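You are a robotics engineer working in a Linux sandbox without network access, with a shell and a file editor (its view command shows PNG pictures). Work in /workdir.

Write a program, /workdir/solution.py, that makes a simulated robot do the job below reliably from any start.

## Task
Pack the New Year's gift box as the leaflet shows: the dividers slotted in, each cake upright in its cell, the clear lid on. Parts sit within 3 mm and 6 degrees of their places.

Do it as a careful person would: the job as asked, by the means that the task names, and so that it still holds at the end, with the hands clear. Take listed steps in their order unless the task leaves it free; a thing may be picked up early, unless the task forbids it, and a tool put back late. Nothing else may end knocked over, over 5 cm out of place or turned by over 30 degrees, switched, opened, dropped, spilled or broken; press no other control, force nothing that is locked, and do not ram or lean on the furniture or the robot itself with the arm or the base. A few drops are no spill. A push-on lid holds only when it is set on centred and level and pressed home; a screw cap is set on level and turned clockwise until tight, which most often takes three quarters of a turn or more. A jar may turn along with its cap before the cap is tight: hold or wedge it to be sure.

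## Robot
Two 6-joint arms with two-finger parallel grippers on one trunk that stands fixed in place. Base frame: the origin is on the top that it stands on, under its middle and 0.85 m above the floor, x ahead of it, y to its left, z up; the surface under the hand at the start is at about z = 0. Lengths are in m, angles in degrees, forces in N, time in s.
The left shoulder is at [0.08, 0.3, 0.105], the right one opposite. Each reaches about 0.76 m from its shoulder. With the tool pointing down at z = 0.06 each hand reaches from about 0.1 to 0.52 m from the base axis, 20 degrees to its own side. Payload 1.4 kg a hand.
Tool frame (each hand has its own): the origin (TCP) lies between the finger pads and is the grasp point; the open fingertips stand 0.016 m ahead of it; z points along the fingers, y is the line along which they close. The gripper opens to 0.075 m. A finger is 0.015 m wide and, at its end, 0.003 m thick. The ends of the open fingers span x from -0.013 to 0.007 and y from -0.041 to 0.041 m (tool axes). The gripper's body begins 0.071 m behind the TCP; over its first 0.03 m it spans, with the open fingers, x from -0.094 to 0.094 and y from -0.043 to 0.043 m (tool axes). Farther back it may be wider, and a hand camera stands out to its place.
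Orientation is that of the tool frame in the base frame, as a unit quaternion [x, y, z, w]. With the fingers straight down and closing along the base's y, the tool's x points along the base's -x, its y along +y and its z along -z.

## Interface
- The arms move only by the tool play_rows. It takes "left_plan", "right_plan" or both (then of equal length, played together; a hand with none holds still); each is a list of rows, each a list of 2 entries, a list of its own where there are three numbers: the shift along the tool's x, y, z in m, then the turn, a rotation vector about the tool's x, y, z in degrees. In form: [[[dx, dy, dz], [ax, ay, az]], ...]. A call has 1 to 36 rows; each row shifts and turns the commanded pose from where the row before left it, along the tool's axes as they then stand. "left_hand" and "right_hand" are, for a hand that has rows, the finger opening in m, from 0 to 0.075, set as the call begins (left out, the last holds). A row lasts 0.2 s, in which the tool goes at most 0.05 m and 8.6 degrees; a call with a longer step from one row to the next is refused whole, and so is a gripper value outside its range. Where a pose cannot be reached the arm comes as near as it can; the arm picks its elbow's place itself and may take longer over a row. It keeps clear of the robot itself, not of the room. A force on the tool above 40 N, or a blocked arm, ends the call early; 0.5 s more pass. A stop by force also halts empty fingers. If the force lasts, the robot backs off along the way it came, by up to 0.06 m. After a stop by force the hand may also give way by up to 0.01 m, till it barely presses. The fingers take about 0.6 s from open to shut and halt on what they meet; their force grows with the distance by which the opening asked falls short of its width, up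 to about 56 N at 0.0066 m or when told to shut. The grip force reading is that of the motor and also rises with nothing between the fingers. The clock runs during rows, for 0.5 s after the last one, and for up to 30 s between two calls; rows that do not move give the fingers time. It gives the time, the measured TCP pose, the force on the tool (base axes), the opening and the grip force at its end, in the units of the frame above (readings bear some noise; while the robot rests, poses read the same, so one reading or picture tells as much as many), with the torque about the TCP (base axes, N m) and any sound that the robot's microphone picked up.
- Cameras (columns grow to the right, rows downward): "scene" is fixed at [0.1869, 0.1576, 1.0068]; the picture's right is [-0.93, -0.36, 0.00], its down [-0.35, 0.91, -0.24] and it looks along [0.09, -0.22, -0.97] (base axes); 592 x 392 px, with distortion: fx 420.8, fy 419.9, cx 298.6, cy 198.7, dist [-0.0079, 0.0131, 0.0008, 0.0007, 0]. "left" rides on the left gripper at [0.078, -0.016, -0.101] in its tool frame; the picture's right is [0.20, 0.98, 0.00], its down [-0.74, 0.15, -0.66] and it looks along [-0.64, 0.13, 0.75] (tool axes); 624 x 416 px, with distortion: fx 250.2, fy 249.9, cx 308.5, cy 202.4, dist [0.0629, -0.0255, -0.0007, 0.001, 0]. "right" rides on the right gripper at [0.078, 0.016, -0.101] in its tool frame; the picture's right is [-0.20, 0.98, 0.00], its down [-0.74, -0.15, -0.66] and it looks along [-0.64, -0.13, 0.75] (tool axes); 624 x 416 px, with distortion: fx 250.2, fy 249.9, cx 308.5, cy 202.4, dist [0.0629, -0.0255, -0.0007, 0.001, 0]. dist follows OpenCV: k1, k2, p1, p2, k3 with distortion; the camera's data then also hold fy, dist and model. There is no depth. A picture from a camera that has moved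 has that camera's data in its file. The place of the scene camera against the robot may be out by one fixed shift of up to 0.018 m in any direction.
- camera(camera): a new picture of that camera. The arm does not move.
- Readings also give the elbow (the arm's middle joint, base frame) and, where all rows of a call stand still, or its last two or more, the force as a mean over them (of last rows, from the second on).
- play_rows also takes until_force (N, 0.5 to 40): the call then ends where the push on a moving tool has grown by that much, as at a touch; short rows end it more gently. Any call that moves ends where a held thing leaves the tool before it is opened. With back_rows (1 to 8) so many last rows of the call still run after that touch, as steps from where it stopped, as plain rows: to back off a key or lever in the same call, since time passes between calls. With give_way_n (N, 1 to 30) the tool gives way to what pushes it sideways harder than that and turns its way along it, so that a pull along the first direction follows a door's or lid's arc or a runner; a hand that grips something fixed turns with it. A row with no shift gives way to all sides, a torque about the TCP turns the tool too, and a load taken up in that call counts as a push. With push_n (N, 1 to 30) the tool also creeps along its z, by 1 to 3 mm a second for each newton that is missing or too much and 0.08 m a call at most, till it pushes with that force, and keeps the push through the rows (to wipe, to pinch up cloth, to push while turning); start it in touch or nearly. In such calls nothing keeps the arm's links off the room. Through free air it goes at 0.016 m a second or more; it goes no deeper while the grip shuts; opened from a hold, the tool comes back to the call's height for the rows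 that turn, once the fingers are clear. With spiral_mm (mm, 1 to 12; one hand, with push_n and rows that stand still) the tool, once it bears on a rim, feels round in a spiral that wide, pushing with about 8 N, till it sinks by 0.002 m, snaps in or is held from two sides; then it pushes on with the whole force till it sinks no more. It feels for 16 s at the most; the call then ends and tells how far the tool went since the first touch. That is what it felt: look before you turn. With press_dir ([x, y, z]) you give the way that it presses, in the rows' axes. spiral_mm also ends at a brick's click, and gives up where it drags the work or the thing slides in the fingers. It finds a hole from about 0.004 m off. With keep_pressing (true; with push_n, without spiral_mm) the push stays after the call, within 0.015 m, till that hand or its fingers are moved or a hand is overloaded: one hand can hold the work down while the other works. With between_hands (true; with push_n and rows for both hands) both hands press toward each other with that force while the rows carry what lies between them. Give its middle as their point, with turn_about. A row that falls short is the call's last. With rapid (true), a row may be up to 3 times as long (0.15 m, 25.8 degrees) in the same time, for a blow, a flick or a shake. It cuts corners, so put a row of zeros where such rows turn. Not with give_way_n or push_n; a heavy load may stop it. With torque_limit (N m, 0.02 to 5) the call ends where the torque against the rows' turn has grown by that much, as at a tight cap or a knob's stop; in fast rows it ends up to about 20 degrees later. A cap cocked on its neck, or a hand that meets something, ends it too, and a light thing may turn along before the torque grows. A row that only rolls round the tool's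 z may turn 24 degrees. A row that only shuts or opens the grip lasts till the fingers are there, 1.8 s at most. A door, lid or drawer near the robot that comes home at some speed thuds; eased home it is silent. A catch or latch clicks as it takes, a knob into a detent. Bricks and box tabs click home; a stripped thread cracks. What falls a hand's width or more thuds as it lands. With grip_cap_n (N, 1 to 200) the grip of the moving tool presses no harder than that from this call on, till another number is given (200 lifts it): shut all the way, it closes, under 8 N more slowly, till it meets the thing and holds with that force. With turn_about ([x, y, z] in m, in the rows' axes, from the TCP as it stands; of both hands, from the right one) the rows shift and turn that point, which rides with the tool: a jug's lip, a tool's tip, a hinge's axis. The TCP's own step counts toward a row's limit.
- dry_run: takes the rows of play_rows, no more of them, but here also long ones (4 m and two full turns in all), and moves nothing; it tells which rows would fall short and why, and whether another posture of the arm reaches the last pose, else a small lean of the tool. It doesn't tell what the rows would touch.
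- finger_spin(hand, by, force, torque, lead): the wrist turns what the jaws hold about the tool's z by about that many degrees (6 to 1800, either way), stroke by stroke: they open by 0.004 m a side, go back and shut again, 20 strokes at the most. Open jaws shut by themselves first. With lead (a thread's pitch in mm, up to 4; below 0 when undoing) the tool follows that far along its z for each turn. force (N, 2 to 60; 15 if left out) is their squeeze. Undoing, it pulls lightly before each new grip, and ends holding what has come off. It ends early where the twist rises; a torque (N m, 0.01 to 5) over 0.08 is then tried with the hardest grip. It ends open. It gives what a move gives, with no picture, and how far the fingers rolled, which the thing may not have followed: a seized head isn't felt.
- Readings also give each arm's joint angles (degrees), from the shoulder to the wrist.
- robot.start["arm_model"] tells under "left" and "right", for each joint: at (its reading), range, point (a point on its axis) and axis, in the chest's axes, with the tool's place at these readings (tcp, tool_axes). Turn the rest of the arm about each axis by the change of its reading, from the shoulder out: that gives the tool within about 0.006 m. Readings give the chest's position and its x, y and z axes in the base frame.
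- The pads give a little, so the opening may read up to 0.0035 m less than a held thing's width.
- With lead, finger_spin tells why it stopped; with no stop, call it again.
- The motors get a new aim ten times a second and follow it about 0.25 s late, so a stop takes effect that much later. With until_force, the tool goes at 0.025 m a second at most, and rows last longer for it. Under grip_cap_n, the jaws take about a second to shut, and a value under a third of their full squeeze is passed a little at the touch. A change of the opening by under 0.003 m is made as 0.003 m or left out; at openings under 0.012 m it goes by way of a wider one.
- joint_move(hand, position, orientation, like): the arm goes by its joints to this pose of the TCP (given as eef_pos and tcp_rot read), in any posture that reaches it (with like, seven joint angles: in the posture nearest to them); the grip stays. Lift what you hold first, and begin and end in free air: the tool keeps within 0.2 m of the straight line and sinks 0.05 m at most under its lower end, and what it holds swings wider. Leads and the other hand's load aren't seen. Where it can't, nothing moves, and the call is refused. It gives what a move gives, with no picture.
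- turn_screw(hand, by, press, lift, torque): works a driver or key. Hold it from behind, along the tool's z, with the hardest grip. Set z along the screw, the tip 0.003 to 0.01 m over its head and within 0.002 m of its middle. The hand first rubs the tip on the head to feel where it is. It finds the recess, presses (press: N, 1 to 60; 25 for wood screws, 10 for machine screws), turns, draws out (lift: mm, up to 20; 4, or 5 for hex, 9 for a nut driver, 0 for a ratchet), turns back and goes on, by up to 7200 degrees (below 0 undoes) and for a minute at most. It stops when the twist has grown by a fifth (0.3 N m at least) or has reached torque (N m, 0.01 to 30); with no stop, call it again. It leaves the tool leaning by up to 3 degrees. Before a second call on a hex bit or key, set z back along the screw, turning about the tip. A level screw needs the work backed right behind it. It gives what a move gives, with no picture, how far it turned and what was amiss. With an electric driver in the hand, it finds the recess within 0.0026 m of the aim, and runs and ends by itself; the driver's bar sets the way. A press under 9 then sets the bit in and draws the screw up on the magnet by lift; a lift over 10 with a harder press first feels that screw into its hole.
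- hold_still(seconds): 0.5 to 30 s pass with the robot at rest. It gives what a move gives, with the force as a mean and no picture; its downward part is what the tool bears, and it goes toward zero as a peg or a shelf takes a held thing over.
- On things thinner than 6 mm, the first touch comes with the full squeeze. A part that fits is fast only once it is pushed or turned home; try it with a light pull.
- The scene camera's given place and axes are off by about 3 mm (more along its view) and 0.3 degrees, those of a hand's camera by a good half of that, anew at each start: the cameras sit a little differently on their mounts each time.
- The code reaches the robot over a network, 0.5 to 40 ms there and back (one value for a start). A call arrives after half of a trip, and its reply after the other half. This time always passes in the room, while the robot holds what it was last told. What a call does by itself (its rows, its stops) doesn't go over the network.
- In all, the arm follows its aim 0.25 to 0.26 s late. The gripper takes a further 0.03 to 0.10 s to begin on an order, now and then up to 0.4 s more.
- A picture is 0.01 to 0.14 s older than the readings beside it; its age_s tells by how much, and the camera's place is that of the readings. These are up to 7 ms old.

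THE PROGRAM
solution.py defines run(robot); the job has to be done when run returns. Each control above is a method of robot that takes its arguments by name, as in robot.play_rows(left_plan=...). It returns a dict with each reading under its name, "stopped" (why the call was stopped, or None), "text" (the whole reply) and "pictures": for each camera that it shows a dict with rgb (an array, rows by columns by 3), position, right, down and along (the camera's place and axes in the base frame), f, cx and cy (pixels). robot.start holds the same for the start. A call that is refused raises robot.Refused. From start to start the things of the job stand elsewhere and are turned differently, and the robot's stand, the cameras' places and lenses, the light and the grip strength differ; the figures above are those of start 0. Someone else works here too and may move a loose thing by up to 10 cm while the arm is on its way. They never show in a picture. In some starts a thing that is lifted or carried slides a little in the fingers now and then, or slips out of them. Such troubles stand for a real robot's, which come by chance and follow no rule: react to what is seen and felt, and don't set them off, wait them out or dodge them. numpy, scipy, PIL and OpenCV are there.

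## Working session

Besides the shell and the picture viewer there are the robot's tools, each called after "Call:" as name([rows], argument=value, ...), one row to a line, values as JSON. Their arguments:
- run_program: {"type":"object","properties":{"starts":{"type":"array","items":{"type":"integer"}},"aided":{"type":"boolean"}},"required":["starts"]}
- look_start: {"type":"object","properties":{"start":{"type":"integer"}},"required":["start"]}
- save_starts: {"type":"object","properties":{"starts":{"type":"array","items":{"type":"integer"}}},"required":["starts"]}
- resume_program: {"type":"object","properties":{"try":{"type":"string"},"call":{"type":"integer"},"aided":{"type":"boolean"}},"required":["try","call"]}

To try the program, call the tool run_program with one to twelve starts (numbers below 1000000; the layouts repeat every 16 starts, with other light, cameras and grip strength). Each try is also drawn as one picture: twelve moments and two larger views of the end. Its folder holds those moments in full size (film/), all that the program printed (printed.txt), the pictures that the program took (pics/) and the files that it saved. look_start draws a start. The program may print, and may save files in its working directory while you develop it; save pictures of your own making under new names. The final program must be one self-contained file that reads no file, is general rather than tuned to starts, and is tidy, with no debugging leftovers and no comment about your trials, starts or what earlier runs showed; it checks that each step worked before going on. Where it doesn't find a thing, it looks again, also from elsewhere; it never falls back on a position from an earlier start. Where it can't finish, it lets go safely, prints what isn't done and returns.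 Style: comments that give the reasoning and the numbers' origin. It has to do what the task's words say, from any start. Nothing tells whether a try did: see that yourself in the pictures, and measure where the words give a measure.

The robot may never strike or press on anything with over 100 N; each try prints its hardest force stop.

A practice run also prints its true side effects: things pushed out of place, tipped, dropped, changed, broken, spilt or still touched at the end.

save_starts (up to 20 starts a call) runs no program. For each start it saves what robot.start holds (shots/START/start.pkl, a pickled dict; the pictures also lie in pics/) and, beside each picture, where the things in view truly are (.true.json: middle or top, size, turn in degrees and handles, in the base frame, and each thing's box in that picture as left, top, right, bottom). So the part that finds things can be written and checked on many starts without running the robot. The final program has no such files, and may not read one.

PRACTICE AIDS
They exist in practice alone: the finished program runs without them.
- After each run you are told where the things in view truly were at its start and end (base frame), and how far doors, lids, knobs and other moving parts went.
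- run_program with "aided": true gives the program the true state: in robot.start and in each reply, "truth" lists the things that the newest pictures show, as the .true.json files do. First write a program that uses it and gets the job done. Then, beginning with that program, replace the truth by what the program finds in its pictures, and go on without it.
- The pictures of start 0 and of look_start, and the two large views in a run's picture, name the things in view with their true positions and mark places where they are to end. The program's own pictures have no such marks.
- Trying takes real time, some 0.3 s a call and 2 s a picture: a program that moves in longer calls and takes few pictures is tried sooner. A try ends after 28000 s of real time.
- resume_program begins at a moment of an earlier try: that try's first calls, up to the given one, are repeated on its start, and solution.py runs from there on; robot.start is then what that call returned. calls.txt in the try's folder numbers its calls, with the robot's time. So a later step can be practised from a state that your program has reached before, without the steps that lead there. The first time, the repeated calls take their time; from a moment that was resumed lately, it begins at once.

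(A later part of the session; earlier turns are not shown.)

```bash
cd /workdir && ls && wc -l src/*.py dev/*.py && cat src/p1.py src/p2.py
```

```text
__pycache__
build.sh
dev
mg.py
mont.py
pics
rel.py
runs
shots
solution.py
src
start0
t1.py
v
    21 src/log.py
   113 src/p1.py
   308 src/p2.py
   320 src/p3.py
   156 src/p4.py
   479 src/p5.py
     9 dev/a3.py
     8 dev/a4.py
    50 dev/boxfit.py
    53 dev/boxfit2.py
    40 dev/boxfit3.py
    43 dev/e2.py
    37 dev/e3.py
    18 dev/fing.py
    49 dev/fing2.py
    36 dev/gp.py
    10 dev/grips.py
    15 dev/jl.py
    29 dev/jl2.py
    13 dev/jl3.py
    38 dev/kin.py
    28 dev/lib.py
    15 dev/lk.py
    17 dev/plan.py
   114 dev/replay.py
    22 dev/sv.py
    15 dev/sv2.py
    22 dev/sv3.py
    14 dev/t.py
    12 dev/t2.py
    28 dev/t3.py
    47 dev/t4.py
     4 dev/t5.py
    21 dev/t6.py
    14 dev/trims.py
    46 dev/vis0.py
    56 dev/vis1.py
  2320 total
"""Pack the New Year's gift box: long divider, short dividers, cakes, lid.

The scene camera tells roughly where things are.  The joint readings are off by
up to 2 cm and 6 degrees, so each arm learns its own error from what its hand
camera sees of the box, and every grasp and every placing is aimed from close
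by, by fitting the outlines of the things to that camera's picture.

Lengths are in mm and angles in degrees throughout; only the calls to the robot
are in m.  A pose is a 4 x 4 matrix.  A thing's frame lies in the middle of its
foot, with z up.
"""
from itertools import product
from typing import NamedTuple

import cv2
import numpy as np
from scipy.ndimage import gaussian_filter1d
from scipy.spatial.transform import Rotation


class Unfinished(Exception):
    """The job cannot be carried on."""


# ---------------------------------------------------------------- geometry

def rigid(shift=(0, 0, 0), turn=(0, 0, 0)):
    """The pose with this shift and this rotation vector."""
    pose = np.eye(4)
    pose[:3, :3] = cv2.Rodrigues(np.radians(np.array(turn, float)))[0]
    pose[:3, 3] = shift
    return pose


def nudge(six):
    return rigid(six[:3], six[3:])


def six_of(pose):
    """Shift and rotation vector of a pose: the inverse of nudge."""
    turn = Rotation.from_matrix(pose[:3, :3]).as_rotvec(degrees=True)
    return np.r_[pose[:3, 3], turn]


def inverse(pose):
    back = np.eye(4)
    back[:3, :3] = pose[:3, :3].T
    back[:3, 3] = -pose[:3, :3].T @ pose[:3, 3]
    return back


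def moved(pose, points):
    return np.asarray(points, float) @ pose[:3, :3].T + pose[:3, 3]


def upright(place, yaw=0.0):
    return rigid(place, (0, 0, yaw))


def raised(pose, height):
    return rigid((0, 0, height)) @ pose


def yaw_of(pose):
    return np.degrees(np.arctan2(pose[1, 0], pose[0, 0]))


def wrapped(angle, period=360):
    return (angle + period / 2) % period - period / 2


def spread(*sigmas):
    """The covariance of independent errors of these sizes."""
    return np.diag(np.square(np.array(sigmas, float)))


def slopes(function, at, step=1e-3):
    """The value of a vector function and its derivatives, by differences."""
    value = function(at)
    columns = [function(at + step * unit) - value for unit in np.eye(len(at))]
    return value, np.array(columns).T / step


def dots(start, end, pitch=4.0):
    """Points about pitch apart along a line, without its two ends."""
    start, end = np.array(start, float), np.array(end, float)
    count = max(1, round(np.linalg.norm(end - start) / pitch))
    return start + np.outer((np.arange(count) + 0.5) / count, end - start)


def prism(face, depth, pitch=4.0):
    """Points along the edges of a flat polygon swept through the vector depth."""
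    face = np.array(face, float)
    points = [face, face + depth]
    for corner, following in zip(face, np.roll(face, -1, 0)):
        side = dots(corner, following, pitch)
        points += [side, side + depth, dots(corner, corner + depth, pitch)]
    return np.vstack(points)


def rectangle(half_x, half_y, z):
    return np.array([(half_x, half_y, z), (-half_x, half_y, z),
                     (-half_x, -half_y, z), (half_x, -half_y, z)], float)


def lathe(profile):
    """Points on a round body, from (radius, z) pairs up its side."""
    profile = np.array(profile, float)
    rings = np.vstack([profile] + [dots(a, b) for a, b in zip(profile, profile[1:])])
    angles = np.radians(np.arange(0, 360, 6))
    return np.array([(r * np.cos(a), r * np.sin(a), z) for r, z in rings for a in angles])


# ---------------------------------------------------------------- pictures

# Colours in the plane of (R - G, G - B) / brightness, read off the pictures:
# the hue, the distances from it at which the likeness starts to fall and is
# gone, and the saturations between which the likeness rises from 0 to 1.
COLOURS = {
    "box": (-4, 12, 22, 0.02, 0.20),
    "ribbon": (-2, 10, 20, 0.30, 0.55),
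    "gold": (68, 14, 24, 0.02, 0.18),
    "green": (114, 14, 28, 0.02, 0.24),
    "pink": (-19, 7, 12, 0.02, 0.17),
    "brown": (23, 9, 17, 0.02, 0.20),
}


class Picture:
    """One camera picture, with its lens and the camera's reported pose."""

    def __init__(self, data):
        rgb = np.array(data["rgb"], np.float32)
        # Tray, counter and gripper are grey: they give the camera's colour cast.
        high, low = rgb.max(2), rgb.min(2)
        grey = rgb[(high - low < 0.25 * high) & (low > 30) & (high < 240)]
        if len(grey):
            rgb /= np.median(grey / grey.mean(1, keepdims=True), 0)
        self.rgb = rgb
        self.rows, self.columns = rgb.shape[:2]
        red, green, blue = cv2.GaussianBlur(rgb, (0, 0), 0.7).transpose(2, 0, 1)
        total = red + green + blue + 30  # the 30 calms the grain of dark parts
        self.hue = np.degrees(np.arctan2(green - blue, red - green))
        self.saturation = np.hypot(red - green, green - blue) / total
        self.light = np.log(rgb.max(2) + 15)
        self.focal = np.array([data["f"], data.get("fy", data["f"])])
        self.centre = np.array([data["cx"], data["cy"]])
        self.distortion = np.array(data.get("dist", np.zeros(5)))
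        axes = np.array([data["right"], data["down"], data["along"]]).T
        self.pose = rigid(1000 * np.array(data["position"]),
                          Rotation.from_matrix(axes).as_rotvec(degrees=True))
        self.hidden = np.zeros(rgb.shape[:2], np.uint8)
        self.likenesses = {}

    def likeness(self, colour):
        """For each pixel, from 0 to 1, how much it has this colour."""
        if colour not in self.likenesses:
            hue, near, far, pale, full = COLOURS[colour]
            by_hue = (far - abs(wrapped(self.hue - hue))) / (far - near)
            by_saturation = (self.saturation - pale) / (full - pale)
            likeness = by_hue.clip(0, 1) * by_saturation.clip(0, 1)
            if colour == "brown":
                # Where gold borders on red, their mix makes a thin brown line.
                likeness = cv2.morphologyEx(likeness, cv2.MORPH_OPEN, np.ones((3, 3)))
            self.likenesses[colour] = likeness
        return self.likenesses[colour]

    def project(self, points):
        """Pixels of points that are given in the camera's frame."""
        depth = np.maximum(points[..., 2], 10)
        x, y = points[..., 0] / depth, points[..., 1] / depth
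        k1, k2, p1, p2, k3 = self.distortion
        r2 = np.minimum(x * x + y * y, 2.6)  # the lens model ends at the corners
        radial = 1 + r2 * (k1 + r2 * (k2 + r2 * k3))
        bent = [x * radial + 2 * p1 * x * y + p2 * (r2 + 2 * x * x),
                y * radial + 2 * p2 * x * y + p1 * (r2 + 2 * y * y)]
        return np.stack(bent, -1) * self.focal + self.centre

    def normals(self, points, tangents):
        """Pixels of points on edges, and the edges' unit normals there."""
        pixels = self.project(points)
        along = self.project(points + 0.1 * tangents) - pixels
        along /= np.linalg.norm(along, axis=1, keepdims=True) + 1e-12
        return pixels, np.c_[along[:, 1], -along[:, 0]]

    def covering(self, pieces, margin=2):
        """A mask of what convex pieces (camera frame) cover, margin px wider."""
        mask = np.zeros_like(self.hidden)
        for piece in pieces:
            pixels = self.project(piece).clip(-3000, 3000).round().astype(np.int32)
            cv2.fillConvexPoly(mask, cv2.convexHull(pixels), 1)
        return cv2.dilate(mask, np.ones((2 * margin + 1,) * 2, np.uint8))

    def shows(self, pixels, hidden):
        """Which pixels lie in the picture and outside the mask hidden."""
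        u, v = pixels.round().astype(int).T
        inside = (u > 3) & (u < self.columns - 4) & (v > 3) & (v < self.rows - 4)
        inside[inside] = hidden[v[inside], u[inside]] == 0
        return inside

    def find_edges(self, field, pixels, normals, span, least):
        """Seek along each normal, within span px, where field falls most steeply.

        Returns the places, and whether it falls by at least least per px there.
        """
        def steepest(profiles, steps):
            fall = -2 * gaussian_filter1d(profiles, 1.5, axis=1, order=1)
            # Of two edges that are alike, the nearer one is the likelier.
            ranked = fall * (1 - 0.3 * np.square(steps / steps[-1]))
            best = 3 + ranked[:, 3:-3].argmax(1)
            before, at, after = (fall[np.arange(len(best)), best + k] for k in (-1, 0, 1))
            vertex = (before - after) / (2 * (before - 2 * at + after) - 1e-9)
            return steps[best] + 0.5 * vertex.clip(-1, 1), at

        def across(image, middles, steps):
            lines = middles[:, None] + normals[:, None] * steps[:, None]
            aside = normals[:, None, ::-1] * (-1, 1)
            return np.mean([sampled(image, lines + k * aside) for k in (-1, 0, 1)], 0)

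        steps = np.arange(-span - 2, span + 2.01, 0.5)
        offset, fall = steepest(across(field, pixels, steps), steps)
        found = pixels + normals * offset[:, None]
        if span < 5:
            # A likeness places an edge to a pixel only; the step in the plain
            # colours, from just inside to just outside, places it to a fifth.
            steps = np.arange(-3.5, 3.51, 0.5)
            colours = across(self.rgb, found, steps)
            change = colours[:, 1:4].mean(1) - colours[:, -4:-1].mean(1)
            finer, _ = steepest(np.einsum("nsc,nc->ns", colours, change), steps)
            found = found + normals * finer[:, None]
        return found, (fall > least) & (abs(offset) < span)


def sampled(image, pixels):
    return cv2.remap(image, pixels.astype(np.float32), None, cv2.INTER_LINEAR,
                     borderMode=cv2.BORDER_REPLICATE)


# ---------------------------------------------------------------- shapes

class Shape:
    """A body of one colour, as convex pieces given by points on their edges."""

    def __init__(self, colour, pieces):
        self.colour = colour
        self.pieces = pieces
        self.points = np.vstack(pieces)

    def squeezed(self, share):
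        return Shape(self.colour, [piece * (1, share, 1) for piece in self.pieces])

    def seen_from(self, pose):
        return [moved(pose, piece) for piece in self.pieces]

    def outline(self, picture, pose):
        """The points on the outline at pose (camera frame), their pixels and normals."""
        flats, hulls = [], []
        for piece in self.seen_from(pose):
            flat = piece[:, :2] / np.maximum(piece[:, 2:], 10)
            corners = flat[cv2.convexHull(flat.astype(np.float32), returnPoints=False)[:, 0]]
            sides = np.roll(corners, -1, 0) - corners
            sides /= np.linalg.norm(sides, axis=1, keepdims=True) + 1e-12
            outward = np.c_[sides[:, 1], -sides[:, 0]]
            flats.append(flat)
            hulls.append((outward, (outward * corners).sum(1)))
        points, tangents = [], []
        for piece, flat, (outward, reach) in zip(self.pieces, flats, hulls):
            beyond = flat @ outward.T - reach
            on_hull = beyond.max(1) > -1e-4
            normal = outward[beyond.argmax(1)][on_hull]
            # An edge is part of the outline if no piece lies 2 px outside of it.
            probes = flat[on_hull] + normal * 2 / picture.focal
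            free = np.all([(probes @ n.T - d).max(1) > 0 for n, d in hulls], 0)
            points.append(piece[on_hull][free])
            tangents.append(normal[free] @ [(0, 1, 0), (-1, 0, 0)])
        points = np.vstack(points)
        return points, *picture.normals(moved(pose, points), np.vstack(tangents))

    def edge_sets(self, picture, pose, span):
        """What to seek: (points, pixels, normals, field, least fall per px)."""
        yield *self.outline(picture, pose), picture.likeness(self.colour), 0.08


class BoxShape(Shape):
    """The box: walls 3 thick and 27 high on a flange, 176 x 88 inside."""

    def __init__(self):
        super().__init__("box", [prism(rectangle(47, 91, 7), (0, 0, 20)),
                                 prism(rectangle(52.3, 96.3, 0.8), (0, 0, 6.2))])
        corners = rectangle(44, 88, 27)
        sides = [dots(a, b)[1:-1] for a, b in zip(corners, np.roll(corners, -1, 0))]
        self.inner = np.vstack(sides)
        self.inner_along = np.vstack([np.gradient(side, axis=0) / 4 for side in sides])

    def edge_sets(self, picture, pose, span):
        points, pixels, normals = self.outline(picture, pose)
        # Wooden brackets, 25 long, cover the flange at its corners.
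        bare = (points[:, 2] > 26) | (abs(points[:, 0]) < 28) | (abs(points[:, 1]) < 70)
        yield points[bare], pixels[bare], normals[bare], picture.likeness("box"), 0.08
        if span < 5:
            # The walls' top is a light band.  Its inner edge can be told from
            # the outer one where the band is over 3 px wide.
            along = self.inner_along
            pixels, normals = picture.normals(moved(pose, self.inner), along @ pose[:3, :3].T)
            outer = picture.project(moved(pose, self.inner + 3 * np.cross(along, (0, 0, 1))))
            wide = ((pixels - outer) * normals).sum(1) > 3
            yield self.inner[wide], pixels[wide], normals[wide], picture.light, 0.04


class FingerShape:
    """The edges of the wide open fingers that their own camera sees against the room."""

    # Ends of those edges in the tool frame, with y counted from the finger's
    # inner face; measured in the hand cameras' pictures.
    TIP, KNEE, ROOT = (6.81, 2.81, 15.89), (6.99, 7.45, -11.1), (6.89, 25.42, -54)
    BACK = (3.99, 0.31, 17.38), (-6.59, -0.4, 13.54), (-49, 2.14, -33.89)

    def __init__(self, mount):
        edges = [(self.KNEE, self.TIP), (self.ROOT, self.KNEE), self.BACK[:2], self.BACK[1:]]
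        points, tangents = [], []
        for side in (1, -1):
            for start, end in edges:
                line = (dots(start, end, 3.5)[1:-1] + (0, 37.5, 0)) * (1, side, 1)
                along = np.subtract(start, end) * (side, 1, side)
                points.append(line)
                tangents.append(np.tile(along / np.linalg.norm(along), (len(line), 1)))
        # Kept in the frame of the reported camera, whose error is what is fitted.
        self.points = moved(inverse(mount), np.vstack(points))
        self.tangents = np.vstack(tangents) @ mount[:3, :3]

    def edge_sets(self, picture, pose, span):
        edges = picture.normals(moved(pose, self.points), self.tangents @ pose[:3, :3].T)
        yield self.points, *edges, -picture.light, 0.05


def card_shape(length, slotted):
    """A card 27 high and 2 thick along x; its corners are cut off at the slots' level."""
    end, plain = length / 2, 27 - slotted
    cut = slotted + np.sign(plain - slotted) * 3
    face = [(end, -1, plain), (-end, -1, plain), (-end, -1, cut), (2 - end, -1, slotted),
            (end - 2, -1, slotted), (end, -1, cut)]
    return Shape("gold", [prism(face, (0, 2, 0), 2.5)])


def cup_cake_shape(colour):
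    return Shape(colour, [lathe([(14.7, 0), (16.6, 25.5), (14.7, 33.8)])])


class LidShape(Shape):
    """The lid is clear; what shows is the ribbon round its middle, and the bow."""

    def __init__(self):
        top = prism(rectangle(51.5, 9, 45.1), (0, 0, 0.3), 3)
        bow = lathe([(13.3, 45.4), (14.5, 59), (7.8, 63)])[::2]
        sides = [prism(rectangle(0.15, 9, 0) + (x, 0, 0), (0, 0, 45.4), 3) for x in (-51.5, 51.5)]
        super().__init__("ribbon", [top, bow, *sides])
        # Down the walls the ribbon shows from outside only.
        self.views = [Shape("ribbon", [top, bow, *side]) for side in (sides[:1], [], sides[1:])]

    def outline(self, picture, pose):
        return self.views[np.digitize(inverse(pose)[0, 3], (-51.5, 51.5))].outline(picture, pose)


BOX = BoxShape()


class Fit:
    """The pose (camera frame) at which a shape's edges best meet a picture's.

    guess and covariance, the latter for a nudge in the shape's own frame, say
    what was known before.  The edges are first sought as far off as that
    allows, then in ever narrower spans.  Results: pose, change (the nudge from
    guess), covariance, due (edge points that should show), met (those that
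    do, within a pixel).
    """

    def __init__(self, picture, shape, guess, covariance, hidden=0):
        hidden = picture.hidden | hidden
        self.change, self.covariance = np.zeros(6), covariance
        self.pose, self.due, self.met = guess, 0, 0
        prior = np.linalg.inv(covariance)
        sample = shape.points[::len(shape.points) // 20]
        _, motion = slopes(lambda x: picture.project(moved(guess @ nudge(x), sample)).ravel(),
                           self.change)
        doubt = np.sqrt(np.percentile(np.sum(motion @ covariance * motion, 1), 75))
        for span in [s for s in (30, 16, 8) if s < 4 * doubt] + [4, 2.5, 2]:
            points, normals, found, due = self.measure(picture, shape, span, hidden)
            if len(points) < 6:
                self.met = 0
                return

            def misses(change):
                pixels = picture.project(moved(guess @ nudge(change), points))
                return ((pixels - found) * normals).sum(1)

            # Single points are good to 0.2 px, but err alike along an edge, so
            # each counts as 1 px.  Cauchy weights fade out the wrong ones.
            scale = max(0.5, span / 4)
            for _ in range(4):
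                miss, slope = slopes(misses, self.change)
                weighted = slope.T / (4 * (scale ** 2 + miss ** 2))
                self.covariance = np.linalg.inv(weighted @ slope + prior)
                self.change = self.change - self.covariance @ (weighted @ miss + prior @ self.change)
            self.pose = guess @ nudge(self.change)
            self.due, self.met = due, int(np.sum(abs(misses(self.change)) < 1))

    def measure(self, picture, shape, span, hidden):
        parts, due = [(np.zeros((0, 3)), np.zeros((0, 2)), np.zeros((0, 2)))], 0
        for points, pixels, normals, field, least in shape.edge_sets(picture, self.pose, span):
            shown = picture.shows(pixels, hidden)
            due += shown.sum()
            if shown.any():
                found, clear = picture.find_edges(field, pixels[shown], normals[shown], span, least)
                clear &= picture.shows(found, hidden)
                parts.append((points[shown][clear], normals[shown][clear], found[clear]))
        return *(np.vstack(part) for part in zip(*parts)), due

    def good(self, count, share):
        return self.met >= max(count, share * self.due)
```

```bash
cd /workdir && cat src/p3.py src/p4.py
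```

```text
# ---------------------------------------------------------------- the arms

JOINTS = [0, 1, 3, 4, 5, 6]  # the third of the seven readings is a fixed dummy
WIDE = 75  # the full opening

# How far a joint's command must lead it before friction lets it move, and half
# the play of its gear (weight keeps shoulder and elbow on one flank); both
# measured by stepping the joints to and fro.
FRICTION = np.array([0.4, 1.0, 0.9, 0.67, 0.6, 0.6])
SAG = np.array([0, -0.12, -0.11, -0.04, 0, 0])  # the lead that the arm's weight asks for
PLAY = np.array([0.17, 0, 0, 0.17, 0.17, 0.17])
# Steps smaller than this move the tool by under 0.3 mm, and friction would
# spoil more than they mend.
LEAST_STEP = np.array([0.04, 0.05, 0.05, 0.1, 0.12, 0.2])

# Likely sizes of the terms of a joint's error, in the order of Arm.true_pose:
# what wanders from move to move, play, zero, four waves of the gear, and the
# bending that comes with the angle of each joint (per 100 degrees).
JOINT_DOUBTS = [0.1, 0.06, 2.5] + [0.35] * 4 + [0.4] * 6
# The same for the hand on the wrist, and for the scene camera's place, which
# sets the frame that things are found in.
HAND_DOUBTS = [1.5, 1.5, 1.5, 0.15, 0.15, 0.15]
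FRAME_DOUBTS = [10, 10, 2, 0.05, 0.05, 0.5]
TERMS = 6 * len(JOINT_DOUBTS)


class Halted(Exception):
    """The robot ended a move early: a knock, or the load left the fingers."""


class Arm:
    """One arm, moved to true poses through a Kalman filter over its errors."""

    def __init__(self, robot, side):
        self.robot, self.side = robot, side
        start = robot.start
        model = start["arm_model"][side]
        chest = np.array(start["chest position"])
        axes = np.array(model["axis"])[JOINTS]
        self.axes = axes / np.linalg.norm(axes, axis=1, keepdims=True)
        self.pivots = 1000 * (np.array(model["point"])[JOINTS] + chest)
        self.home = np.array(model["at"])[JOINTS]
        self.limits = np.array(model["range"])[JOINTS].T
        turn = Rotation.from_matrix(np.array(model["tool_axes"]).T).as_rotvec(degrees=True)
        self.home_pose = rigid(1000 * (model["tcp"] + chest), turn)

        self.errors = np.zeros(TERMS + 12)
        self.errors[1:TERMS:len(JOINT_DOUBTS)] = -PLAY
        self.covariance = spread(*JOINT_DOUBTS * 6, *HAND_DOUBTS, *FRAME_DOUBTS)
        self.angles = self.home
        self.flanks = np.zeros(6)  # where each gear stands in its play, -1 to 1
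        self.leads = np.array([SAG - FRICTION, SAG + FRICTION])  # going down, going up
        self.command = self.home
        self.in_step = True  # whether self.command is what the robot holds
        self.opening, self.squeeze = 1000 * start[side + "_opening"], 0

        # The camera sits some 2 mm off its stated place; the fingers in its
        # picture show by how much.
        picture = Picture(start["pictures"][side])
        self.mount = inverse(self.home_pose) @ picture.pose
        self.mount_covariance = spread(2, 2, 2, 0.17, 0.17, 0.17)
        self.place_camera(picture)

    def place_camera(self, picture):
        fit = Fit(picture, FingerShape(self.mount), np.eye(4), self.mount_covariance)
        if fit.good(30, 0.6):
            self.mount = self.mount @ inverse(fit.pose)
            self.mount_covariance = fit.covariance

    # -- kinematics

    def chain(self, angles):
        """The tool's pose at these joint angles, and its motion per degree of each."""
        pose, axes, pivots = np.eye(4), [], []
        for axis, pivot, turn in zip(self.axes, self.pivots, angles - self.home):
            axes.append(pose[:3, :3] @ axis)
            pivots.append(moved(pose, pivot))
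            step = rigid(turn=axis * turn)
            step[:3, 3] = pivot - step[:3, :3] @ pivot
            pose = pose @ step
        pose = pose @ self.home_pose
        shifts = np.radians(np.cross(axes, pose[:3, 3] - np.array(pivots)))
        return pose, np.hstack([shifts, axes]).T

    def true_pose(self, angles, errors=None):
        """Where the tool truly is when the joints read angles; as chain."""
        errors = self.errors if errors is None else errors
        phase = np.radians(angles)
        terms = np.c_[np.ones(6), self.flanks, np.ones(6), np.sin(phase), np.cos(phase),
                      np.sin(2 * phase), np.cos(2 * phase),
                      np.tile((angles - self.home) / 100, (6, 1))]
        pose, motion = self.chain(angles + (terms * errors[:TERMS].reshape(6, -1)).sum(1))
        return nudge(errors[-6:]) @ pose @ nudge(errors[-12:-6]), motion

    @property
    def pose(self):
        return self.true_pose(self.angles)[0]

    @property
    def camera(self):
        return self.pose @ self.mount

    def solve(self, goal, angles=None, margin=2.0, model=None):
        """The readings at which the tool is at goal, and how far it falls short.

        The joints stay margin inside their ranges, which leaves room for the
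        command's lead.  At a joint's end it is mostly the tilt that gives.
        """
        angles = self.angles if angles is None else angles
        low, high = self.limits[0] + margin, self.limits[1] - margin
        for _ in range(25):
            pose, motion = (model or self.true_pose)(angles)
            miss = np.r_[goal[:3, 3] - pose[:3, 3], six_of(goal @ inverse(pose))[3:]]
            step = np.linalg.solve(motion.T @ motion + 1e-3 * np.eye(6), motion.T @ miss)
            stuck = (angles >= high) & (step > 0) | (angles <= low) & (step < 0)
            if stuck.any():
                step = np.linalg.lstsq(motion * ~stuck, miss, rcond=1e-3)[0]
            angles = np.clip(angles + step / max(1, abs(step).max() / 20), low, high)
            if abs(step).max() < 0.003:
                break
        return angles, np.linalg.norm(miss)

    def elbow_bend(self, goal, margin=5.0):
        """The elbow's angle with the tool at goal (14 is straight); 0 if out of reach."""
        # Upper arm and forearm are 516 long; they end 47 beside the tool's axis, 240 back.
        wrist = moved(goal, (0, 0, -240)) - self.pivots[0] * (1, 1, 0)
        if np.hypot(np.linalg.norm(wrist[:2]), wrist[2] - self.pivots[1, 2]) > 530:
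            return 0
        angles = np.r_[self.bearing(goal[:3, 3]), self.home[1:]]
        angles, short = self.solve(goal, angles, margin)
        return angles[2] if short < 0.5 else 0

    def bearing(self, place):
        """The direction from the arm's foot to a place."""
        x, y = place[:2] - self.pivots[0, :2]
        return np.degrees(np.arctan2(y, x))

    # -- learning its errors

    def expect(self, pose):
        """A pose in the camera's frame, and how it is nudged by each of the errors."""
        def seen(errors):
            return inverse(self.true_pose(self.angles, errors)[0] @ self.mount) @ pose

        guess = seen(self.errors)
        return guess, slopes(lambda errors: six_of(inverse(guess) @ seen(errors)), self.errors)[1]

    def sight(self, picture, shape, pose, hidden):
        """Correct the errors by a picture of a shape that stands at a known pose."""
        guess, slope = self.expect(pose)
        before = slope @ self.covariance @ slope.T
        fit = Fit(picture, shape, guess, before, hidden)
        # 40 is far beyond the 22 that six honest errors pass once in 1000 times.
        if not fit.good(35, 0.55) or fit.change @ np.linalg.solve(before, fit.change) > 40:
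            return False
        gain = self.covariance @ slope.T @ np.linalg.inv(before)
        for _ in range(3):
            self.errors = self.errors + gain @ six_of(inverse(pose) @ self.camera @ fit.pose)
        self.covariance = self.covariance - gain @ (before - fit.covariance) @ gain.T
        return True

    def wander(self, travel):
        """Forget the wandering part of the errors as the joints travel."""
        places = np.arange(0, TERMS, len(JOINT_DOUBTS))
        kept = np.ones(len(self.errors))
        kept[places] = np.exp(-(abs(travel) + 0.5) / 4)
        self.errors = self.errors * kept
        self.covariance = self.covariance * np.outer(kept, kept)
        self.covariance[places, places] += JOINT_DOUBTS[0] ** 2 * (1 - kept[places] ** 2)

    # -- moving

    def read(self, reply, turning_points=(), expected=None):
        """Take in a reply's readings, after a move by way of these joint angles."""
        turn = Rotation.from_quat(reply[self.side + "_tcp_rot"]).as_rotvec(degrees=True)
        pose = rigid(1000 * np.array(reply[self.side + "_eef_pos"]), turn)
        # The pose reads finer than the joint angles do.
        coarse = np.array(reply[self.side + "_joint angles"])[JOINTS]
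        angles = self.solve(pose, coarse, -5, self.chain)[0]
        self.wander(angles - self.angles)
        for point in [point + angles - expected for point in turning_points] + [angles]:
            self.flanks = np.clip(self.flanks + (point - self.angles) / PLAY.max(), -1, 1)
            self.angles = point
        self.opening = 1000 * reply[self.side + "_opening"]
        self.squeeze = reply[self.side + "_grip_force"]

    def play(self, commands, **options):
        """Play rows through these joint commands; returns the last reply."""
        rows, pose = [], self.chain(self.command)[0]
        for command in commands:
            goal = self.chain(command)[0]
            whole = six_of(inverse(pose) @ goal)
            # A row may go 50 mm and 8.6 degrees.
            parts = 1 + int(max(np.linalg.norm(whole[:3]) / 48, np.linalg.norm(whole[3:]) / 8.3))
            for left in range(parts, 0, -1):
                row = six_of(inverse(pose) @ goal) / left
                rows.append([(row[:3] / 1000).tolist(), row[3:].tolist()])
                pose = pose @ nudge(row)
        self.command = commands[-1]
        for first in range(0, len(rows), 36):
            reply = self.robot.play_rows(**{self.side + "_plan": rows[first:first + 36]}, **options)
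            if reply["stopped"] or "out of reach" in reply["text"]:
                self.read(reply)
                self.command, self.in_step = self.angles, False
                raise Halted(reply["stopped"] or "out of reach")
        return reply

    def turn_joints(self, aims, pace=40, opening=None, touching=False):
        """Turn the joints through these angles, the tool at most pace mm a row.

        Each leg is straight in the joints, so each joint turns one way and its
        friction and play can be taken up, in a row of its own, before it starts.
        A joint that is to stay gets no lead: then friction holds it against
        the 0.8 mm or so by which the robot's aim scatters.
        """
        commands, stops = [self.command], []
        at = reading = self.angles
        for aim in aims:
            travel = np.where(abs(aim - at) < LEAST_STEP, 0, aim - at)
            way = np.sign(travel)
            taken_up = at + PLAY * abs(way) * (way - self.flanks)
            ready, done = (angles + self.lead(way, angles) for angles in (taken_up, taken_up + travel))
            if abs(ready - commands[-1]).max() > 0.3:
                commands.append(ready)
            leg = six_of(inverse(self.chain(at)[0]) @ self.chain(at + travel)[0])
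            length = max(np.linalg.norm(leg[:3]), 5.5 * np.linalg.norm(leg[3:]))
            count = 1 + int(1.5 * length / pace)  # the eased leg's top speed is 1.5 its mean
            for share in np.arange(1, count + 1) / count:
                commands.append(ready + (done - ready) * share ** 2 * (3 - 2 * share))
            at = at + travel
            reading = np.where(way, taken_up + travel, reading)
            stops.append(reading)
        options = {} if opening is None else {self.side + "_hand": opening / 1000}
        commands = np.clip(commands[1:] + commands[-1:], *(self.limits + [[0.2], [-0.2]]))
        self.read(self.play(commands, **options), stops[:-1], reading)
        if not touching:
            # Friction differs from robot to robot; a joint that stuck needs more at once.
            surprise = self.command - self.angles - self.lead(way, self.angles)
            stuck = (surprise * way > 0.7 * abs(travel)) & (abs(travel) > 0.2)
            gain = np.where(stuck, 0.5, 0.12 * (abs(travel) > 0.5))
            self.leads += (way == [[-1], [1]]) * gain * surprise.clip(-0.6, 0.6)

    def lead(self, way, angles):
        """How far the command must lead joints that turn this way (-1, 0 or 1)."""
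        down, up = self.leads
        # The shoulder's friction grows with its load: a sixth per 100 mm of reach.
        wrist = moved(self.chain(angles)[0], (0, 0, -200))
        load = 1 + (np.linalg.norm(wrist[:2] - self.pivots[0, :2]) - 300) / 600
        return (up + down) / 2 + way * (up - down) / 2 * (1, load, 1, 1, 1, 1)

    def go(self, *goals, **how):
        """Move the tool through true poses."""
        aims = [self.angles]
        for goal in goals:
            aims.append(self.solve(goal, aims[-1])[0])
        self.turn_joints(aims[1:], **how)

    def trim(self, point, shift, turn):
        """Shift a point that rides with the tool sideways, and turn it about the upright.

        The wrist alone does this, as it slips less than shoulder and elbow do;
        the price is a tilt of 0.3 degrees per mm.
        """
        pose, motion = self.true_pose(self.angles)
        turns = motion[3:, 3:].T
        shifts = motion[:3, 3:].T + np.radians(np.cross(turns, point - pose[:3, 3]))
        travel = np.linalg.solve(np.c_[shifts[:, :2], turns[:, 2]].T, np.r_[shift[:2], turn])
        self.turn_joints([self.angles + np.r_[0, 0, 0, travel]])

    def set_fingers(self, opening, force=200):
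        options = {self.side + "_hand": min(opening, WIDE) / 1000, "grip_cap_n": force}
        try:
            self.read(self.play([self.command], **options))
        except Halted:
            pass  # a soft cake that yields is taken for a lost one; the squeeze will tell

    def pinch(self, opening):
        """Close the fingers to an opening and no farther.

        Their aim never changes by under 3, so a long stroke may end 1.5 beyond
        its goal; one of 3 to 4.5 cannot.
        """
        for _ in range(5):
            self.set_fingers(opening + 3.6)
            if 2.8 < self.opening - opening < 4.4:
                break
            self.set_fingers(opening + 8)
        self.set_fingers(opening)

    def get_in_step(self):
        """After a halt the robot's command is unknown: set it anew.  Needs free air."""
        if not self.in_step:
            pose = self.chain(self.angles)[0]
            self.command, self.in_step = self.angles, True
            self.read(self.robot.joint_move(
                hand=self.side, position=(pose[:3, 3] / 1000).tolist(),
                orientation=Rotation.from_matrix(pose[:3, :3]).as_quat().tolist(),
                like=np.insert(self.angles, 2, 0).tolist()))

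    # -- the hand

    def picture(self):
        """A picture from the hand's camera, with the hand itself marked as hidden."""
        picture = Picture(self.robot.camera(camera=self.side)["pictures"][self.side])
        pieces = [moved(inverse(self.mount), piece) for piece in hand_pieces(self.opening)]
        picture.hidden = picture.covering(pieces, 3)
        picture.hidden[345:] = 1  # the gripper's body fills the rows below
        return picture


def hand_pieces(opening):
    """Convex pieces round the fingers and the rail that they ride on (tool frame)."""
    knee = [(7, 0, -11), (7, 7.5, -11), (-28, 0, -11), (-28, 7.5, -11)]
    tip = knee + [(7, 0, 16), (7, 3, 16), (-7, 0, 14), (-7, 3, 14)]
    root = knee + [(7, 0, -70), (7, 26, -54), (7, 26, -70), (-49, 2, -34), (-49, 26, -60)]
    fingers = [(np.array(piece) + (0, opening / 2, 0)) * (1, side, 1)
               for piece in (tip, root) for side in (1, -1)]
    return fingers + [np.array([(x, y, z) for x in (7, -20) for y in (-50, 50) for z in (-62, -100)])]


# ---------------------------------------------------------------- the things

TRAY = 11  # height of the tray's top, which everything stands on
FLOOR = 5  # of the box's floor over that


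class Kind(NamedTuple):
    """What is known about a kind of part, and how it is handled."""
    name: str
    shape: Shape
    gripped: Shape  # its shape between the fingers
    half: tuple  # its footprint: a rectangle,
    radius: float  # widened by this much all round
    height: float
    grip: tuple  # the point between the pads, in its own frame
    width: float  # the opening at which the pads hold it
    force: float  # the squeeze
    give: float  # by how much the opening shrinks for each N of that
    gape: float  # the opening to come at it with

    @property
    def round(self):
        return self.radius > 0

    @property
    def foot(self):
        return rectangle(*np.add(self.half, 0.7 * self.radius), 0)


def cake_kind(name, shape, give):
    # In its cell a cake stands 11 above the dividers; the fingertips, 5 below
    # the pads' middle, stay over those.  It is held with 3 N; 7 N would dent it.
    gripped = shape.squeezed(1 - 3 * (give - 0.18) / 30)
    return Kind(name, shape, gripped, (0, 0), 16.5, 38, (0, 0, 33), 29.1, 3, give, 54)


def divider_kind(name, length, slotted):
    # Held 65 from its near end, that end is right under the camera, and the
    # fingers come down in the middle of a cell.  In the rack the cards are 32 apart.
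    shape = card_shape(length, slotted)
    return Kind(name, shape, shape, (length / 2, 1), 0, 27, (65 - length / 2, 0, 20), 2, 30, 0, 22)


LONG = divider_kind("long divider", 174, 27)
SHORT = divider_kind("short divider", 86, 0)
GREEN = cake_kind("green tea cake", cup_cake_shape("green"), 0.7)
PINK = cake_kind("strawberry cake", cup_cake_shape("pink"), 0.7)
CANELE = cake_kind("canele", Shape("brown", [lathe([(16.2, 0), (13.8, 32.4), (12.8, 35.6)])]), 0.18)
LID = Kind("lid", LidShape(), LidShape(), (51.5, 95.5), 0, 66, (0, 0, 53), 27, 10, 0, 56)
GIFT_BOX = Kind("box", BOX, BOX, (52.5, 96.5), 0, 43, (0, 0, 0), 0, 0, 0, 0)  # as high as its cakes

# The leaflet's steps: each part and its pose in the box's frame, where x leads
# away from the robot and y to its left.  The cells are 44 apart.
STEPS = (
    [(LONG, upright((0, 0, FLOOR), 90))]
    + [(SHORT, upright((0, y, FLOOR))) for y in (44, 0, -44)]
    + [(kind, upright((22, y, FLOOR)))
       for kind, y in zip((GREEN, CANELE, PINK, CANELE), (66, 22, -22, -66))]
    + [(kind, upright((-22, y, FLOOR)))
       for kind, y in zip((CANELE, PINK, CANELE, GREEN), (66, 22, -22, -66))]
    + [(LID, upright((0, 0, 7)))])

# The box's walls, for what they hide: each along the x of its own frame.
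WALLS = [(Shape("box", [prism(rectangle(half, 1.5, 0), (0, 0, 27), 200)]), upright(place, yaw))
         for side in (1, -1)
         for half, place, yaw in ((91, (45.5 * side, 0, 0), 90), (47, (0, 89.5 * side, 0), 0))]

# The tray, 330 x 500, in the frame of the box that is bracketed to it.
TRAY_LOW, TRAY_HIGH = np.array([-70, -151]), np.array([260, 349])


class Thing:
    def __init__(self, kind, pose):
        self.kind, self.pose = kind, pose

    @property
    def place(self):
        return self.pose[:3, 3]

    def distance(self, points):
        """How far points lie from the footprint, seen from above."""
        outside = abs(moved(inverse(self.pose), points)[..., :2]) - self.kind.half
        return np.linalg.norm(outside.clip(0), axis=-1) - self.kind.radius


class TopView:
    """The scene picture as if seen from straight above, 2 mm to the cell."""

    def __init__(self, picture):
        self.picture = picture
        self.grid = np.stack(np.meshgrid(np.arange(60., 680, 2), np.arange(-460., 460, 2), [0],
                                         indexing="ij"), -1)[:, :, 0]

    def filled(self, colour, heights):
        """For each cell, how far the colour shows at all of these heights above it."""
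        picture, layers = self.picture, []
        for height in heights:
            pixels = picture.project(moved(inverse(picture.pose), self.grid + (0, 0, TRAY + height)))
            shown = picture.shows(pixels.reshape(-1, 2), picture.hidden).reshape(pixels.shape[:2])
            layers.append(sampled(picture.likeness(colour), pixels) * shown)
        return np.min(layers, 0)

    def candidates(self, kind, half, heights, allowed, count):
        """The best poses of a patch of the kind's colour: full inside, bare round it."""
        view = self.filled(kind.shape.colour, heights)
        size = int(np.linalg.norm(half) / 2) + 6
        cells = self.grid[:2 * size + 1, :2 * size + 1] - self.grid[size, size]
        yaws = [0] if kind.round else np.arange(-90, 90, 3)
        scores = []
        for yaw in yaws:
            local = abs(moved(upright((0, 0, 0), -yaw), cells)[..., :2])
            beyond = (np.linalg.norm(local, axis=-1) - half[0] if kind.round
                      else (local - half).max(-1))
            inside, around = beyond < 0, (beyond > 3) & (beyond < 10)
            scores.append(cv2.filter2D(view, -1, inside / inside.sum() - around / around.sum()))
        best, yaws = np.max(scores, 0) * allowed, np.take(yaws, np.argmax(scores, 0))
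        for _ in range(count):
            cell = np.unravel_index(best.argmax(), best.shape)
            if best[cell] < 0.4:  # a true patch scores 0.5 to 0.95, the rack's wood 0.3
                return
            thing = Thing(kind, upright(self.grid[cell] + (0, 0, TRAY), yaws[cell]))
            yield thing
            best = best * (thing.distance(self.grid) > 14)

    def find(self, kind, half, heights, allowed, count):
        """Up to count things of a kind, set exactly by their outlines."""
        things = []
        for thing in self.candidates(kind, np.array(half), heights, allowed, count):
            guess = inverse(self.picture.pose) @ thing.pose
            fit = Fit(self.picture, kind.shape, guess, spread(4, 4, 0.01, 0.01, 0.01, 3))
            thing.pose = upright(moved(thing.pose, fit.change[:3]),
                                 0 if kind.round else yaw_of(thing.pose) + fit.change[5])
            if fit.good(10, 0.4):
                things.append(thing)
        return things

    def box(self):
        boxes = self.find(GIFT_BOX, (50, 94), (3, 22), self.grid[..., 0] < 420, 1)
        return boxes[0] if boxes else None

    def loose_things(self, box, kinds):
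        """Those of these parts that stand on the tray; round it, other things look alike."""
        local = moved(inverse(box.pose), self.grid)[..., :2]
        allowed = np.all((local > TRAY_LOW + 12) & (local < TRAY_HIGH - 8), -1)
        allowed &= box.distance(self.grid) > 5
        things = []
        card, cake = (7, 13, 19, 24), (4, 17, 30)
        for kind, half, heights in (
                (LID, (52, 8), (42,)), (LONG, (87, 3), card), (SHORT, (43, 3), card),
                (GREEN, (15, 15), cake), (PINK, (15, 15), cake), (CANELE, (15, 15), cake)):
            for thing in self.find(kind, half, heights, allowed, kinds.count(kind)):
                things.append(thing)
                allowed = allowed & (thing.distance(self.grid) > 12)
        return things
```

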